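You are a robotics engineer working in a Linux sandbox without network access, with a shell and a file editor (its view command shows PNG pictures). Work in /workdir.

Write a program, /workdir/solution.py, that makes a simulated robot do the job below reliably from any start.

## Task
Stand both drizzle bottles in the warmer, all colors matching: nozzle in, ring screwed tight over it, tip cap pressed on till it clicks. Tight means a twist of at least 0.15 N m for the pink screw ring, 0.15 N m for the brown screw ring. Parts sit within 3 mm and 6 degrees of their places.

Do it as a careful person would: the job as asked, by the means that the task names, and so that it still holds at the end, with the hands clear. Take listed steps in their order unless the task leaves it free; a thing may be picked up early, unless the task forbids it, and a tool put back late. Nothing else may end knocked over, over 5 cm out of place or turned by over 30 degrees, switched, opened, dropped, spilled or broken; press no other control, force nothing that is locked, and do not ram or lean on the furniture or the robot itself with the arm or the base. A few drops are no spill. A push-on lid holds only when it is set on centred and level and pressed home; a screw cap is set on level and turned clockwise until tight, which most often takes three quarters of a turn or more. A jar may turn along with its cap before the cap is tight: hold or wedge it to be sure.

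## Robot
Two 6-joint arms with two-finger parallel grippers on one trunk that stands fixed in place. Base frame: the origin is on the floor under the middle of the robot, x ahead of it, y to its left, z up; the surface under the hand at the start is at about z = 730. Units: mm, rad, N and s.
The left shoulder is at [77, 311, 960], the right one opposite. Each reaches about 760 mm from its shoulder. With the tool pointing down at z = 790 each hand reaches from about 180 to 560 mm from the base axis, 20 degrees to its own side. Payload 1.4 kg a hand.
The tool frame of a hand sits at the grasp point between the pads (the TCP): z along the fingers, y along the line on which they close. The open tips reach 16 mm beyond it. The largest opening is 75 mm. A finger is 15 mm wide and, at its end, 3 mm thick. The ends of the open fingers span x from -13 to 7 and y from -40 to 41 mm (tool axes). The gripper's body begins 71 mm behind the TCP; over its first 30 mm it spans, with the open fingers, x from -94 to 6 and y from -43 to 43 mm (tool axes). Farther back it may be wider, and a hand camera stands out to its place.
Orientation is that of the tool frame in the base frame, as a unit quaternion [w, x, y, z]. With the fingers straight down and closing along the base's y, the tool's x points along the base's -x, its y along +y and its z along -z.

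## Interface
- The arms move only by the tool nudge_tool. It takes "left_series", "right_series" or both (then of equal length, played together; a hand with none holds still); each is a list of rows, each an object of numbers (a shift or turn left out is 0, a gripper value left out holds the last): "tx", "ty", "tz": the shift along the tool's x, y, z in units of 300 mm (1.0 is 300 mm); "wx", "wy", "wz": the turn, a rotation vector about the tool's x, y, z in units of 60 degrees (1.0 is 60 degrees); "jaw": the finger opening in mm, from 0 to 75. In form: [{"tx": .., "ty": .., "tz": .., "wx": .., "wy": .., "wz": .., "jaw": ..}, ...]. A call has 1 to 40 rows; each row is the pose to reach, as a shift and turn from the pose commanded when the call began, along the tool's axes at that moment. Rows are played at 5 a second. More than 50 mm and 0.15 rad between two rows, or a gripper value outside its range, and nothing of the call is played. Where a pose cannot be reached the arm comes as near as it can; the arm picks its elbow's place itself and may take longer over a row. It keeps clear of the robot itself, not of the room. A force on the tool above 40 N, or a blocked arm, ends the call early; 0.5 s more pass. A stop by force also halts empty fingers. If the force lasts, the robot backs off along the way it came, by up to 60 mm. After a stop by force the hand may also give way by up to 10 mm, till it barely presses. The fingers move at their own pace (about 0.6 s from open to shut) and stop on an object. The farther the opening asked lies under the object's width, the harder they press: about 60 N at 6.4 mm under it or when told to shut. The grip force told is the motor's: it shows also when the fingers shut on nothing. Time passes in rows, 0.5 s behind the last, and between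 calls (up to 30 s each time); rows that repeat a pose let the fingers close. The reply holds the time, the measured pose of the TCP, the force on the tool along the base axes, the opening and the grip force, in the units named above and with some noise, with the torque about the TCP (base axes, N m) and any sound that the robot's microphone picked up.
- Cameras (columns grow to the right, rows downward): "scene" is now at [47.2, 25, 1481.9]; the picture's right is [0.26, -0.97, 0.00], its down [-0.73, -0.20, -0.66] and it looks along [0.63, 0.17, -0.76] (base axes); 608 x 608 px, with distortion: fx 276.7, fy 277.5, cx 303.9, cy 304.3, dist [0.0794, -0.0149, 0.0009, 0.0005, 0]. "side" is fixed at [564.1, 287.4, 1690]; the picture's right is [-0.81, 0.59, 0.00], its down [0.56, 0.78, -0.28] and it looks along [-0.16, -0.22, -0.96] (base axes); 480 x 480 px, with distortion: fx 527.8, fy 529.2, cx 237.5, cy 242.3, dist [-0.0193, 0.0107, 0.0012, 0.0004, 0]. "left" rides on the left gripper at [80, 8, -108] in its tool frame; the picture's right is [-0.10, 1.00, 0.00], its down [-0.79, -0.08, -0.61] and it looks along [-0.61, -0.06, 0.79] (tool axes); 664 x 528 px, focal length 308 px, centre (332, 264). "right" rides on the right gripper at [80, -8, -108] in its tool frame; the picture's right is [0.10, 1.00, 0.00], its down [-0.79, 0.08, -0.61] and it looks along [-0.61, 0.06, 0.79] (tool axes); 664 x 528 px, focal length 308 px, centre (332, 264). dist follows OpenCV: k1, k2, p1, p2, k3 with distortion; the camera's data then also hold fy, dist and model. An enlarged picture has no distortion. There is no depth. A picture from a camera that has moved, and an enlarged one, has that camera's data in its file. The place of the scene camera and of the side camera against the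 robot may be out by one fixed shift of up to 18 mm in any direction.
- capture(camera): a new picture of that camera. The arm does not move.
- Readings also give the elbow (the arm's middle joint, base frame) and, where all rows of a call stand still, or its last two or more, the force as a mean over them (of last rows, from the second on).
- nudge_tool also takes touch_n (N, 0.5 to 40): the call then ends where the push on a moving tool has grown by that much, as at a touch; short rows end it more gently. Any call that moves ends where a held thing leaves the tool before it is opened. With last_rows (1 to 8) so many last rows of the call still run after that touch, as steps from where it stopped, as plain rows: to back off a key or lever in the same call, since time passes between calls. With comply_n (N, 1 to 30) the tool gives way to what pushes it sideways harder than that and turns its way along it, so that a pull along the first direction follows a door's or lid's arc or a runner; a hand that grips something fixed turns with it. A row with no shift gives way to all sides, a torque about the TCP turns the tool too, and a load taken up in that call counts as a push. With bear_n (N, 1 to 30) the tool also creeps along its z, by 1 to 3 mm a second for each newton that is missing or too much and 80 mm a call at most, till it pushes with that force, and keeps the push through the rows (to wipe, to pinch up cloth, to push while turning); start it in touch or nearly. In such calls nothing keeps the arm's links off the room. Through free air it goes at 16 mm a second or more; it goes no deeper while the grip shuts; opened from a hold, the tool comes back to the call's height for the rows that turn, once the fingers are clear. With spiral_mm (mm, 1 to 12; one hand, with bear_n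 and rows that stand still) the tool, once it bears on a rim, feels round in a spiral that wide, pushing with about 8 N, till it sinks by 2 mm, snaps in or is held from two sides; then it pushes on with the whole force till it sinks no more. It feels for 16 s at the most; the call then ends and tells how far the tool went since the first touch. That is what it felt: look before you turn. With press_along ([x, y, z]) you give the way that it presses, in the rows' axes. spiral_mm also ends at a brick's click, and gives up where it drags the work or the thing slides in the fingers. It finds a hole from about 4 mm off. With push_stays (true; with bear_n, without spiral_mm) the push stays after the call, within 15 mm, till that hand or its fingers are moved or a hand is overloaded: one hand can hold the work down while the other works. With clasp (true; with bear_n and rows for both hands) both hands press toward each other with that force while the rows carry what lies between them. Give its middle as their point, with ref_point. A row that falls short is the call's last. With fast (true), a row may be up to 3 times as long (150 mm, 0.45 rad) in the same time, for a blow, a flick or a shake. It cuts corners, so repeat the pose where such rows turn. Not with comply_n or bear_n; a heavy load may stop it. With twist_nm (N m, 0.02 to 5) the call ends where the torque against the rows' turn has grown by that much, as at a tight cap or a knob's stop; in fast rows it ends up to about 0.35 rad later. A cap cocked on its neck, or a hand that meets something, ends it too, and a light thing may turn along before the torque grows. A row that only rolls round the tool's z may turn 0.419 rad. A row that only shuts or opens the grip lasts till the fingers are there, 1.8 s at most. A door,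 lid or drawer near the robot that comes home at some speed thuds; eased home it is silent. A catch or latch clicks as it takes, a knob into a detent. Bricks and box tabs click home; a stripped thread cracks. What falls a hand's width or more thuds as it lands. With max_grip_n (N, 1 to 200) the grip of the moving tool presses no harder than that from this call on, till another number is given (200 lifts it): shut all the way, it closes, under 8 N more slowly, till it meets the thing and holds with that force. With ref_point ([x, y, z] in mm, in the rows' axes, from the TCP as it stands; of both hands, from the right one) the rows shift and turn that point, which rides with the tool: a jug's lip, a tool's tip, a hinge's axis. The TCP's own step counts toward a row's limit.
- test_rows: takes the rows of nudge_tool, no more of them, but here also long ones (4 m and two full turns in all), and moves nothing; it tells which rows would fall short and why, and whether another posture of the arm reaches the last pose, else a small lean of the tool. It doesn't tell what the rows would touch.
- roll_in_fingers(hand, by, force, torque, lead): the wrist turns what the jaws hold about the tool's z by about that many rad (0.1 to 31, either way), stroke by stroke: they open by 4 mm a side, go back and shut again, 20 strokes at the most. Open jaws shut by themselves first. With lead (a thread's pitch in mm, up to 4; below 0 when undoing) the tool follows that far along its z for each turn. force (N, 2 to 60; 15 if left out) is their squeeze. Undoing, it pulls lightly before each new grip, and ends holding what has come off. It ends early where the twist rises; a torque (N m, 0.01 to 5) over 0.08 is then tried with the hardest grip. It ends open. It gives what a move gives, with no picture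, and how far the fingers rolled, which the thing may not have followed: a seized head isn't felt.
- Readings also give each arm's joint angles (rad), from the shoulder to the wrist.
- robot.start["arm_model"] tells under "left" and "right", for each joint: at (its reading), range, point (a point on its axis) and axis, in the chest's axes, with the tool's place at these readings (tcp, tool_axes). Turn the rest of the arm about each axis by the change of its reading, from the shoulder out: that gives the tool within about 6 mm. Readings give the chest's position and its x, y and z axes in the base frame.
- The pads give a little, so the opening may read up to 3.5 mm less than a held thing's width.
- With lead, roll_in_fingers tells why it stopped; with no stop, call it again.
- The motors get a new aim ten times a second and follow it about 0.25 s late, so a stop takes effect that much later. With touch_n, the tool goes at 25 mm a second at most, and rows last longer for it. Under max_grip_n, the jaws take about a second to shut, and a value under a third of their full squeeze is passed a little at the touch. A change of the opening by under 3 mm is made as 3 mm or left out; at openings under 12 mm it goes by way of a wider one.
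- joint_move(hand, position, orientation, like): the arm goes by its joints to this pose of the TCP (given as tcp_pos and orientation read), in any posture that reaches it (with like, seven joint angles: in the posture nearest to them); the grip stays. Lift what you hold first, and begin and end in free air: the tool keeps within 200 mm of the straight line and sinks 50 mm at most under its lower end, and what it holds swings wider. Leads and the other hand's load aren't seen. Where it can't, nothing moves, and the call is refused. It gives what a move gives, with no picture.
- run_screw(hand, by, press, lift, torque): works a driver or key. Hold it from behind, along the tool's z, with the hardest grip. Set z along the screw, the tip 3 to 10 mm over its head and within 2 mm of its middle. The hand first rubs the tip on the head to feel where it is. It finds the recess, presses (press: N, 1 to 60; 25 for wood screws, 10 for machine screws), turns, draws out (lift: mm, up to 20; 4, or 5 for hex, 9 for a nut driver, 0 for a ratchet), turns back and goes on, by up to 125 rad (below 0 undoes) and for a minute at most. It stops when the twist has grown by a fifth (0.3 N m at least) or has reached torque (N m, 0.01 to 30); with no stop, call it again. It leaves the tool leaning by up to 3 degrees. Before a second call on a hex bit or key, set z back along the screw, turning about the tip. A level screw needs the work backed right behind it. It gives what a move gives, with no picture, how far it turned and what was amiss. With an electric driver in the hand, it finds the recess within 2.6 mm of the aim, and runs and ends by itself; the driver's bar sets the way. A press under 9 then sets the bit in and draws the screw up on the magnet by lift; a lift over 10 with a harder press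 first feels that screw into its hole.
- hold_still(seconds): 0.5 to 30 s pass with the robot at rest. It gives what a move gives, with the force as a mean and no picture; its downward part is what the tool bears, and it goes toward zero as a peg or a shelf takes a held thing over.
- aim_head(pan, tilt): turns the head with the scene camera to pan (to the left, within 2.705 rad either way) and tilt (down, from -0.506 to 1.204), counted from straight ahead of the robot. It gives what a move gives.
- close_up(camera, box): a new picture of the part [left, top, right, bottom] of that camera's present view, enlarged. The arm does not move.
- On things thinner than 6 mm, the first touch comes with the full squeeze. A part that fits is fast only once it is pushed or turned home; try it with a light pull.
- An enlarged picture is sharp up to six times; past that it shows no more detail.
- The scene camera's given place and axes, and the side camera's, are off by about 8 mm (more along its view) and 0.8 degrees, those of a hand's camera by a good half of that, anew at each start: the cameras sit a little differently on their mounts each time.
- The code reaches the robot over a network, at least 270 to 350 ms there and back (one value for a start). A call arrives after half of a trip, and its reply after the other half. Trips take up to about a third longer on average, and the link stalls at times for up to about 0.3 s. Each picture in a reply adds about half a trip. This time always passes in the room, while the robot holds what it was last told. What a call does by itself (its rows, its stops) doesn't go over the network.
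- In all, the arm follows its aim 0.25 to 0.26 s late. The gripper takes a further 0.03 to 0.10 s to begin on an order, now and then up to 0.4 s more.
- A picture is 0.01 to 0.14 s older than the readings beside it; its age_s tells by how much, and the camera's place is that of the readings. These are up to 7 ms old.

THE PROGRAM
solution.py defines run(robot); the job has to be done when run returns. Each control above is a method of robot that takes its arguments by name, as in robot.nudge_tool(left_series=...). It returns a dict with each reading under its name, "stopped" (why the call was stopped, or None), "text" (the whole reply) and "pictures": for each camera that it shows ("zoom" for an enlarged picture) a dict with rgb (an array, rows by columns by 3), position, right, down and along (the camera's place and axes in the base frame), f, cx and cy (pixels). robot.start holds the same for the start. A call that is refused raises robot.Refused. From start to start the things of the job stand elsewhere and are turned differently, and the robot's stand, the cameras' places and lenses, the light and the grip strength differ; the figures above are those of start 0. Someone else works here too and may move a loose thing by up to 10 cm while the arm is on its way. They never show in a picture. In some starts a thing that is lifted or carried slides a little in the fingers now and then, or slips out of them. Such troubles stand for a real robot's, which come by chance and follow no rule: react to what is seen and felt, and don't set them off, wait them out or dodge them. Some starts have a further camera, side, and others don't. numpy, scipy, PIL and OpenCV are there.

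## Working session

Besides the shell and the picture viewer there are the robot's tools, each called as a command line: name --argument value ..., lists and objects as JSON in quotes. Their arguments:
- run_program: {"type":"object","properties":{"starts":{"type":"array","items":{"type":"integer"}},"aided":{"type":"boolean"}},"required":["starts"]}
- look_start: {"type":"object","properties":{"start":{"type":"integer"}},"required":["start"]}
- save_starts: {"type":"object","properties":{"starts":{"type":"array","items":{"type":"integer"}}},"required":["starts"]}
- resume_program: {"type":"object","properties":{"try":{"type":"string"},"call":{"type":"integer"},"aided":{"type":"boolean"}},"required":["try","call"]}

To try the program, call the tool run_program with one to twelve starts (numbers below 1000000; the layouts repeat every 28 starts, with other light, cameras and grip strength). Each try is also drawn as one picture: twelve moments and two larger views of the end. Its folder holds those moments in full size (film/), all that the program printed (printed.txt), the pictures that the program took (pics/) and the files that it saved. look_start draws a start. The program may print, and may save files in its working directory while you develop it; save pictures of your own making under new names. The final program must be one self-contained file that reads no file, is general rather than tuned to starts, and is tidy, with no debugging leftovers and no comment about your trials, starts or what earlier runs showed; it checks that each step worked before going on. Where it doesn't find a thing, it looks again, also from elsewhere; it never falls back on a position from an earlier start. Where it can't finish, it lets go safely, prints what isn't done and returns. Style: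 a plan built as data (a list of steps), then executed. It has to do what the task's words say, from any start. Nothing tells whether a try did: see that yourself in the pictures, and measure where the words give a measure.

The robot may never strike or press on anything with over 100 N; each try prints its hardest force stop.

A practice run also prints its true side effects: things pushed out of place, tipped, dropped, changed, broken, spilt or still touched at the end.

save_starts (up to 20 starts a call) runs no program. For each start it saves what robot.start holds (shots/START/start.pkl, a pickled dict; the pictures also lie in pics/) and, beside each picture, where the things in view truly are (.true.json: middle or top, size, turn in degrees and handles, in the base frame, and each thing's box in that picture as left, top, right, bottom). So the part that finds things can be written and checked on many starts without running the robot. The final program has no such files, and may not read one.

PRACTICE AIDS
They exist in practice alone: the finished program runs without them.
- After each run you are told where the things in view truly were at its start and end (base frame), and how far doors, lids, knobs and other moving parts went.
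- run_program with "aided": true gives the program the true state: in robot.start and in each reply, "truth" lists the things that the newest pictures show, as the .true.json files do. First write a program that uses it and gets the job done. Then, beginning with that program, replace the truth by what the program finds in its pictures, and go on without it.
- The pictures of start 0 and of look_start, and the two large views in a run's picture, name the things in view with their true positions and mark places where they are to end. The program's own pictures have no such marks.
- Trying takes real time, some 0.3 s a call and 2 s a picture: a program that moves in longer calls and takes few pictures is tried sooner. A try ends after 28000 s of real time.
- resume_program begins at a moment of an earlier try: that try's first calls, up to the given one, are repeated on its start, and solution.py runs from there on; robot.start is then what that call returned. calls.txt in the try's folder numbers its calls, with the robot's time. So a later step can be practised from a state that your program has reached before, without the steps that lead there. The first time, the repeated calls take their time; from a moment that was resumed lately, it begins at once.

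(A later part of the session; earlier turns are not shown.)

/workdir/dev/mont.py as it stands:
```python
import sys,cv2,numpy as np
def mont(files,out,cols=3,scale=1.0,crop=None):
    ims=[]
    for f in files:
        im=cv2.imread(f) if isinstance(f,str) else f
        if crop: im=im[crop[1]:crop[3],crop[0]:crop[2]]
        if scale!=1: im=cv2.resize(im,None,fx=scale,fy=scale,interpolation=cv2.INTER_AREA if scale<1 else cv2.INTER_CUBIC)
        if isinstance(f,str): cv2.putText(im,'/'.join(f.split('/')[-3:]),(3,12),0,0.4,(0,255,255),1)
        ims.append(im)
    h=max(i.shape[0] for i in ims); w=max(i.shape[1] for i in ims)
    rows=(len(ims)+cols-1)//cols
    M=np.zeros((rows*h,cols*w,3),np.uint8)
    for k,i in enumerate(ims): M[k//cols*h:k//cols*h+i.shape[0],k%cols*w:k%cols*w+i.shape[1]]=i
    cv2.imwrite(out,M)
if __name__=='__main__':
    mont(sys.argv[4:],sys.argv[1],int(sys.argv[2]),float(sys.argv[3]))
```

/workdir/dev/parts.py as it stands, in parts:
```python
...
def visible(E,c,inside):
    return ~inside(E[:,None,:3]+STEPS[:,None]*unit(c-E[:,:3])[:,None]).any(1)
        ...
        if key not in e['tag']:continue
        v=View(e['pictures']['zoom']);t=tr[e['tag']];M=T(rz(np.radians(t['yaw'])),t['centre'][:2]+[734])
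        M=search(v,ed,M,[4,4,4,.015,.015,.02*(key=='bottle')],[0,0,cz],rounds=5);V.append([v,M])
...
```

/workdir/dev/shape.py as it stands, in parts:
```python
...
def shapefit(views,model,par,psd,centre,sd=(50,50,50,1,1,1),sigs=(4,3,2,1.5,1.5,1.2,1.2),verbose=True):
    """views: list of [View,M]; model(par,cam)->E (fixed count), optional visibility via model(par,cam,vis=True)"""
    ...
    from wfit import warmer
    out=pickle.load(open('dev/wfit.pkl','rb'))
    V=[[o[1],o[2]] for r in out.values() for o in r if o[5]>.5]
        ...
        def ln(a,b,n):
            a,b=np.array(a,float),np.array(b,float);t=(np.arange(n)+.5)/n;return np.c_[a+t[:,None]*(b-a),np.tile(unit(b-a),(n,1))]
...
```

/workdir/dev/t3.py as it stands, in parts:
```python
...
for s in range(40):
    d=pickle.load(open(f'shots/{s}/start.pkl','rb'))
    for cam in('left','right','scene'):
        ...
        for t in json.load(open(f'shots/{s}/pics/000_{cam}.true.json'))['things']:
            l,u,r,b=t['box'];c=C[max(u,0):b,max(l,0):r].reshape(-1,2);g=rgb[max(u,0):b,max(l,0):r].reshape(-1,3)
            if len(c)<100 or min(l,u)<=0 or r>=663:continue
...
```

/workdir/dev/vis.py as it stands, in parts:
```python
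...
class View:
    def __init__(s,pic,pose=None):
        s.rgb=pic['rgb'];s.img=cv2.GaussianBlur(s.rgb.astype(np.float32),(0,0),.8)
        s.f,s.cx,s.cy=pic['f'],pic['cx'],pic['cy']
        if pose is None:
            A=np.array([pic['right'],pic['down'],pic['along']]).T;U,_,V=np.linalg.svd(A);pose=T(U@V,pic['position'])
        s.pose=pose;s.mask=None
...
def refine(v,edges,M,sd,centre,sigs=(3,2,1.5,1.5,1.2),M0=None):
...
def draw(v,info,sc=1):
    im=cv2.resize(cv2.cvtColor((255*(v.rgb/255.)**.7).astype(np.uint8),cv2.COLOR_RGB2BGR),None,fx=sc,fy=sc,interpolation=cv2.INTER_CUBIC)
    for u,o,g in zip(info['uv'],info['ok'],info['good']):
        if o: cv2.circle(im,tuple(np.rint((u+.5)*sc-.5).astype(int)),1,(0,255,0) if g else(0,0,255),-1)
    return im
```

View /workdir/dev/m1.png

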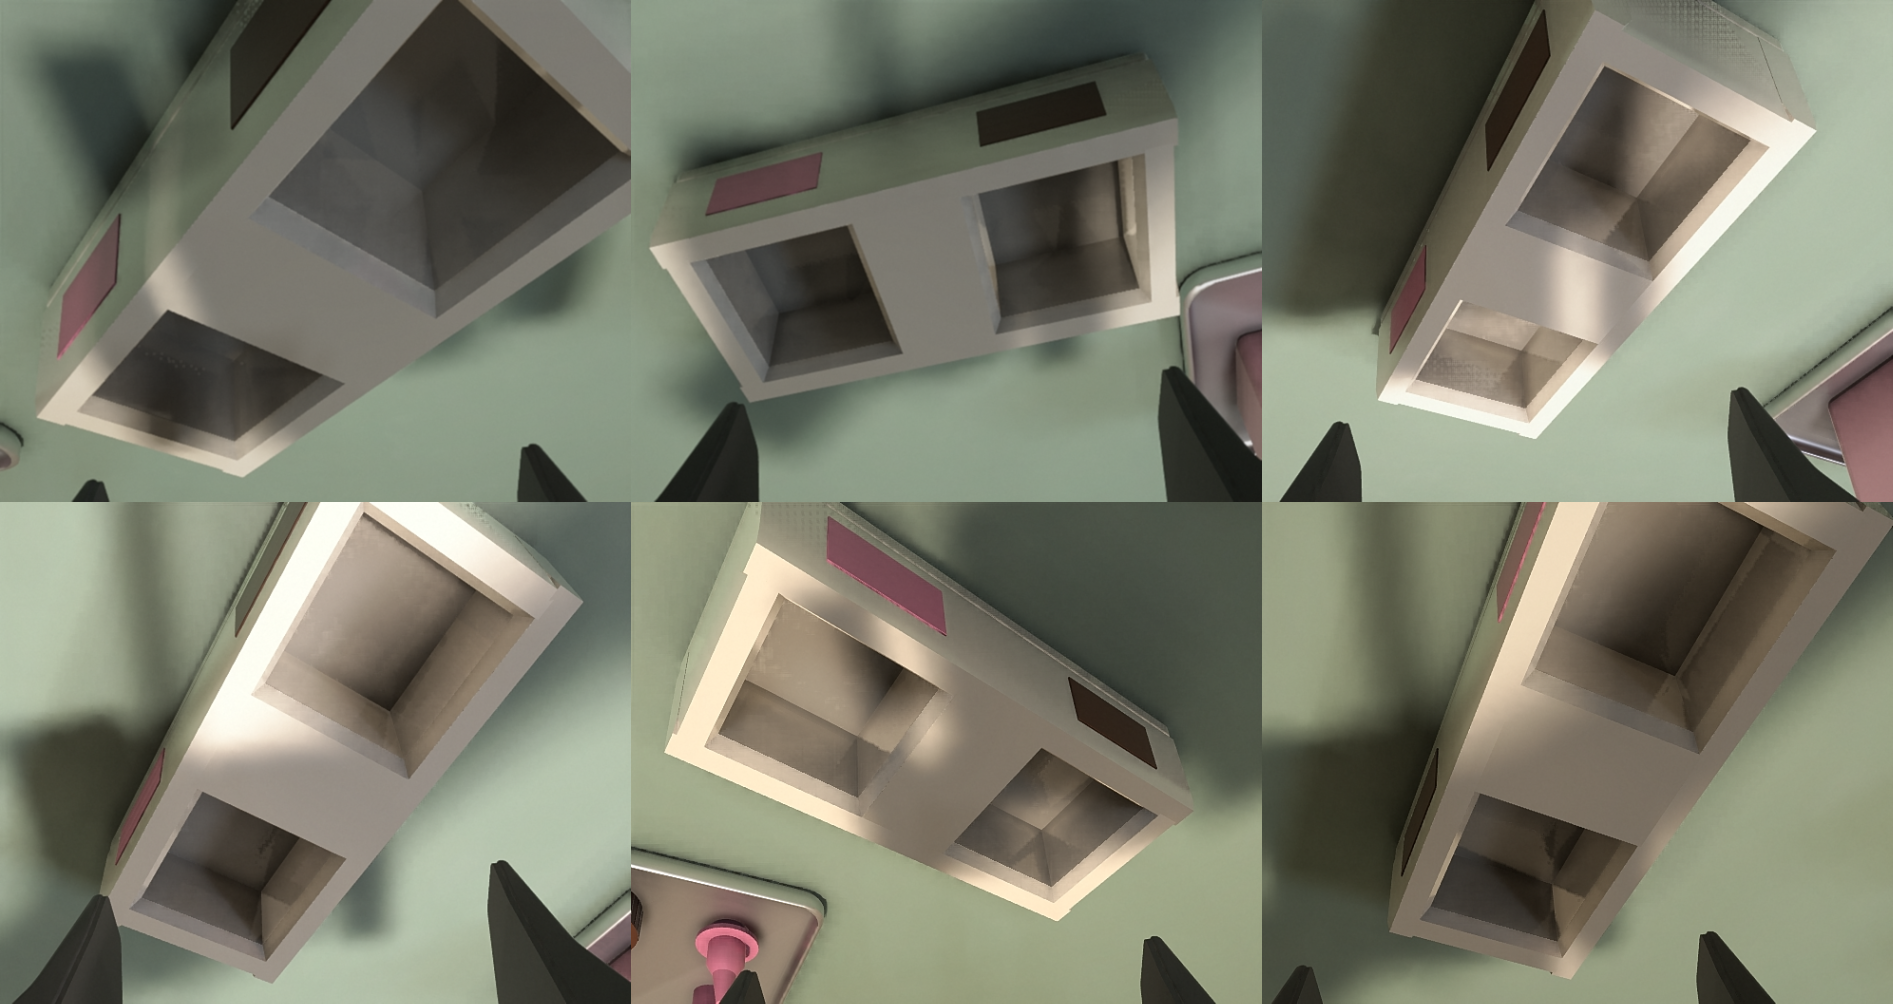

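```bash
cd /workdir; sed -i "s/            l,u,r,b=t\['box'\]/            if 'box' not in t: continue\n            l,u,r,b=t['box']/" dev/t3.py; python3 dev/t3.py
```

```text
table [[-0.16 -0.11 -0.06 -0.01  0.03]
 [-0.24 -0.21 -0.16 -0.1  -0.07]]
bottle warmer 75 [0.07 0.1  0.13 0.16 0.19] [-0.03 -0.01  0.03  0.05  0.08] [ 27.69 111.16 161.1  206.93 247.43]
pink drizzle bottle 45 [0.34 0.37 0.38 0.4  0.42] [0.12 0.14 0.17 0.19 0.2 ] [ 49.82  72.96 100.79 120.38 127.24]
pink nozzle 61 [0.5  0.61 0.64 0.66 0.68] [0.23 0.26 0.3  0.32 0.33] [ 59.03  70.89  80.77  95.8  109.57]
brown drizzle bottle 40 [0.44 0.47 0.5  0.52 0.54] [-0.2  -0.19 -0.17 -0.14 -0.12] [34.97 39.77 47.86 56.91 69.11]
pink tip cap 58 [0.54 0.57 0.59 0.62 0.64] [0.24 0.25 0.28 0.3  0.31] [ 43.04  49.65  62.5   75.16 123.66]
brown screw ring 63 [0.23 0.48 0.51 0.55 0.58] [-0.22 -0.2  -0.13 -0.1   0.01] [35.89 44.98 53.35 64.9  76.12]
bottle tray 37 [0.14 0.16 0.25 0.31 0.35] [0.03 0.05 0.08 0.13 0.16] [ 48.54  84.67 105.38 121.31 138.79]
brown nozzle 59 [0.46 0.51 0.53 0.55 0.61] [-0.2  -0.18 -0.16 -0.13 -0.1 ] [15.45 25.59 31.04 37.82 46.64]
pink screw ring 58 [0.48 0.59 0.61 0.63 0.68] [0.19 0.23 0.27 0.29 0.31] [ 34.1   42.84  65.39 103.02 161.29]
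brown tip cap 61 [0.27 0.45 0.49 0.51 0.54] [-0.2  -0.16 -0.14 -0.1  -0.01] [17.24 22.93 44.88 56.76 71.91]
nozzle tray 57 [0.13 0.14 0.16 0.17 0.19] [0.   0.03 0.05 0.08 0.09] [ 27.89  84.61 112.49 137.93 180.27]
```

View /workdir/dev/m1.png

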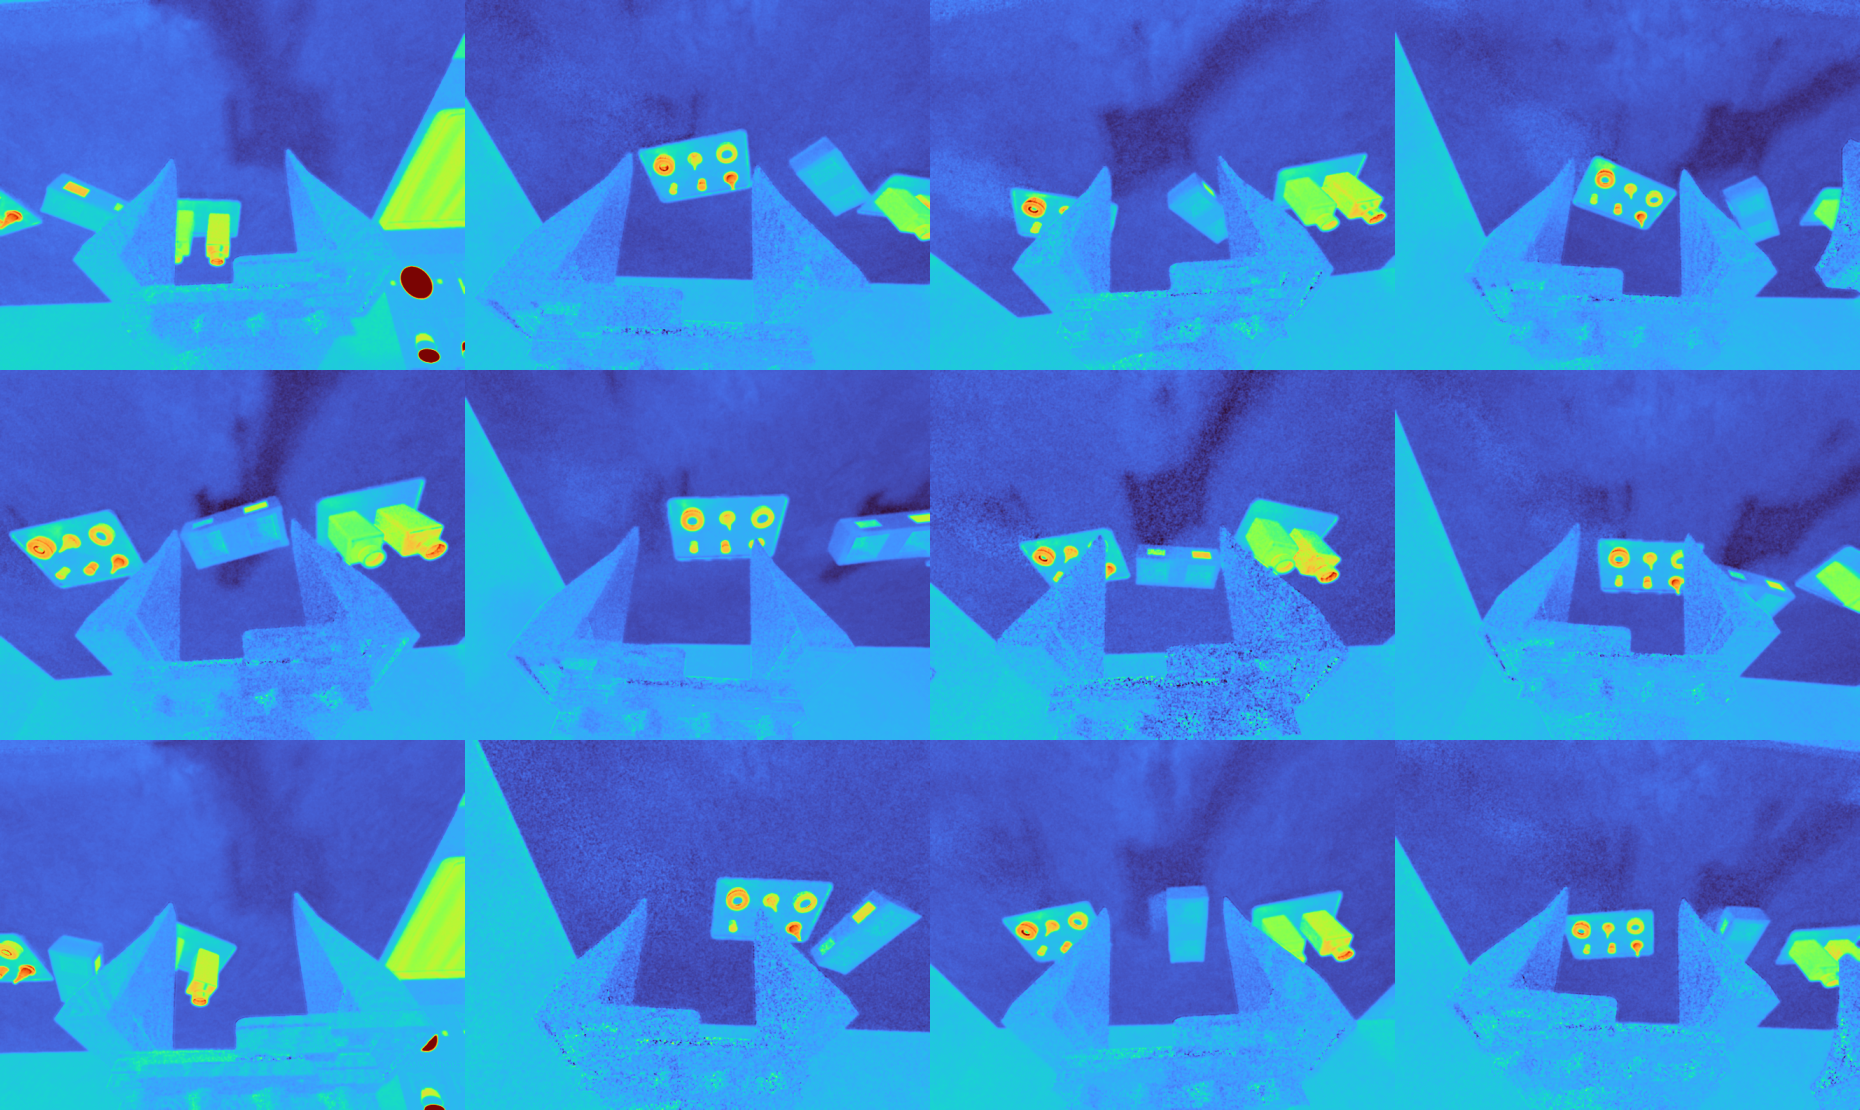

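```bash
cd /workdir; cat dev/shape.py; cat > dev/w2.py <<'EOF'
import sys;sys.path.insert(0,'dev')
from parts import *
out=pickle.load(open('dev/wfit.pkl','rb'))
def box(x0,x1,y0,y1,z,n=12): 
    C=[(x0,y0,z),(x1,y0,z),(x1,y1,z),(x0,y1,z)];return np.vstack([ln(C[i],C[i-1],n,.04) for i in range(4)])
def warmer(p,c):
    hx,hy,pt,pi,zc,lx,lw,l0,l1,ly,zf=p;E=[]
    for s in(1,-1):
        E+=[ln((-80,s*hy,45),(80,s*hy,45),30),ln((s*hx,-26,45),(s*hx,26,45),12),box(s*45-pt,s*45+pt,-pt,pt,45),box(s*45-pi,s*45+pi,-pi,pi,zc,8),box(s*45-pi,s*45+pi,-pi,pi,zf,8)]
        for t in(1,-1):
            C=[(s*lx-lw,t*ly,l0),(s*lx+lw,t*ly,l0),(s*lx+lw,t*ly,l1),(s*lx-lw,t*ly,l1)]
            E+=[ln(C[i],C[i-1],8,.05) for i in range(4)]+[ln((s*82,t*hy,3),(s*82,t*hy,44),8)]
    E=np.vstack(E)
    def ins(P):
        x,y,z=abs(P[...,0]),abs(P[...,1]),P[...,2]
        return (x<hx-.05)&(y<hy-.05)&(z<44.95)&(z>0)&~((np.maximum(abs(x-45),y)<np.interp(z,[zc,45],[pi,pt])+.05)&(z>zf-.05))
    return E,visible(E,c,ins)
V=[[o[1],o[2]] for run in out for o in out[run] if o[0]=='viewz' and o[5]>.7]
print(len(V))
for zc0,zf0 in((39,4),(38,8)):
    p=np.array([81,36,27.75,24.75,zc0,45,20,12.5,32.5,37,zf0])
    p=shapefit(V,warmer,p,[1,.001,1,1,2,2,2,2,2,1,3],[0,0,45],sd=(50,50,50,1,1,1),sigs=(6,6,4,4,3,3,2,2,1.5,1.5,1.5),verbose=False);print(p)
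ims=[]
for v,M in V[::4][:6]:
    M,I=refine(v,lambda c:(lambda E,v:E[v])(*warmer(p,c)),M,[50,50,50,1,1,1],[0,0,45]);ims.append(draw(v,I));print(I['q'])
# table outline
T_=[]
for s in range(28):
    pic=pickle.load(open(f'shots/{s}/start.pkl','rb'))['pictures']['scene']
    X,Y=np.meshgrid(np.arange(1000,0,-5.),np.arange(800,-700,-5.),indexing='ij');P=np.dstack([X,Y,0*X+730]).reshape(-1,3)
    c=(P-pic['position'])@np.array([pic['right'],pic['down'],pic['along']]).T
    uv=cv2.projectPoints(c,np.zeros(3),np.zeros(3),np.array([[pic['f'],0,pic['cx']],[0,pic['fy'],pic['cy']],[0,0,1.]]),np.array(pic['dist']))[0].reshape(X.shape+(2,)).astype(np.float32)
    im=cv2.remap(pic['rgb'][...,::-1].copy(),uv[...,0],uv[...,1],1)
    for y in(300,0,-300): cv2.line(im,((800-y)//5,0),((800-y)//5,199),(0,255,255),1)
    for x in(300,600): cv2.line(im,(0,(1000-x)//5),(299,(1000-x)//5),(0,255,255),1)
    cv2.putText(im,str(s),(3,12),0,.5,(0,255,255));T_.append(im)
mont(ims,'dev/m1.png',3,.95);mont(T_,'dev/m2.png',6,1)
EOF
python3 dev/w2.py
```

```text
import sys;sys.path.insert(0,'dev')
from lib import *
from vis import *
def shapefit(views,model,par,psd,centre,sd=(50,50,50,1,1,1),sigs=(4,3,2,1.5,1.5,1.2,1.2),verbose=True):
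    """views: list of [View,M]; model(par,cam)->E (fixed count), optional visibility via model(par,cam,vis=True)"""
    par=np.array(par,float);p0=par.copy();psd=np.array(psd,float)
    for sig in sigs:
        H=np.diag(1/psd**2);b=(p0-par)/psd**2;qs=[]
        for vm in views:
            v,M=vm[:2]
            M,I=refine(v,lambda c:model(par,c)[0][model(par,c)[1]],M,sd,centre,sigs=(sig,sig));vm[1]=M;qs.append(I['q'])
            c=app(inv(M),v.pose[:3,3]);E,vis=model(par,c);E=world(M,E[vis])
            uv,n,g,ok=profiles(v,E,int(3*sig)+2);r,st=peaks(g,sig);J=jac(v,E[:,:3],n,app(M,centre))
            K=np.stack([((v.px(app(M,model(par+.01*e,c)[0][vis][:,:3]))-uv)*n).sum(1)/.01 for e in np.eye(len(par))],1)
            w=ok*st**2/(st**2+.04**2)/(1+(r/(.7*sig))**2)**2
            A=(J*w[:,None]).T@J+np.diag(1/np.array(sd,float)**2);B=(J*w[:,None]).T@K
            H+=(K*w[:,None]).T@K-B.T@np.linalg.solve(A,B);b+=K.T@(w*r)-B.T@np.linalg.solve(A,J.T@(w*r))
        par=par+np.linalg.solve(H,b)
        if verbose: print(sig,par,'q %.2f'%np.mean(qs))
    print('sd',np.sqrt(np.diag(inv(H)))*.3)
    return par
if __name__=='__main__':
    from wfit import warmer
    out=pickle.load(open('dev/wfit.pkl','rb'))
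    V=[[o[1],o[2]] for r in out.values() for o in r if o[5]>.5]
    def m(par,c):
        hx,hy,pc,px,py=par
        def ln(a,b,n):
            a,b=np.array(a,float),np.array(b,float);t=(np.arange(n)+.5)/n;return np.c_[a+t[:,None]*(b-a),np.tile(unit(b-a),(n,1))]
        E=[ln((-80,s*hy,45),(80,s*hy,45),40) for s in(1,-1)]+[ln((s*hx,-26,45),(s*hx,26,45),12) for s in(1,-1)]
        for s in(1,-1):
            for t in(1,-1):E+=[ln((s*pc+t*px,-25,45),(s*pc+t*px,25,45),12),ln((s*pc-25,t*py,45),(s*pc+25,t*py,45),12)]
        E=np.vstack(E);return E,np.ones(len(E),bool)
    shapefit(V,m,[81,36.5,45,27.5,27.5],[3,.001,3,3,3],[0,0,45])
11
sd [0.01 0.   0.   0.01 0.01 0.01 0.01 0.03 0.03 0.01 0.02]
[81.   36.   27.69 24.7  39.94 44.96 19.17 13.53 36.41 37.28  8.06]
sd [0.01 0.   0.   0.   0.01 0.01 0.01 0.03 0.02 0.01 0.02]
[81.01 36.   27.71 24.7  39.97 44.95 19.15 13.51 36.4  37.23  8.15]
0.9385665529010239
0.9539877300613497
0.9307228915662651
```

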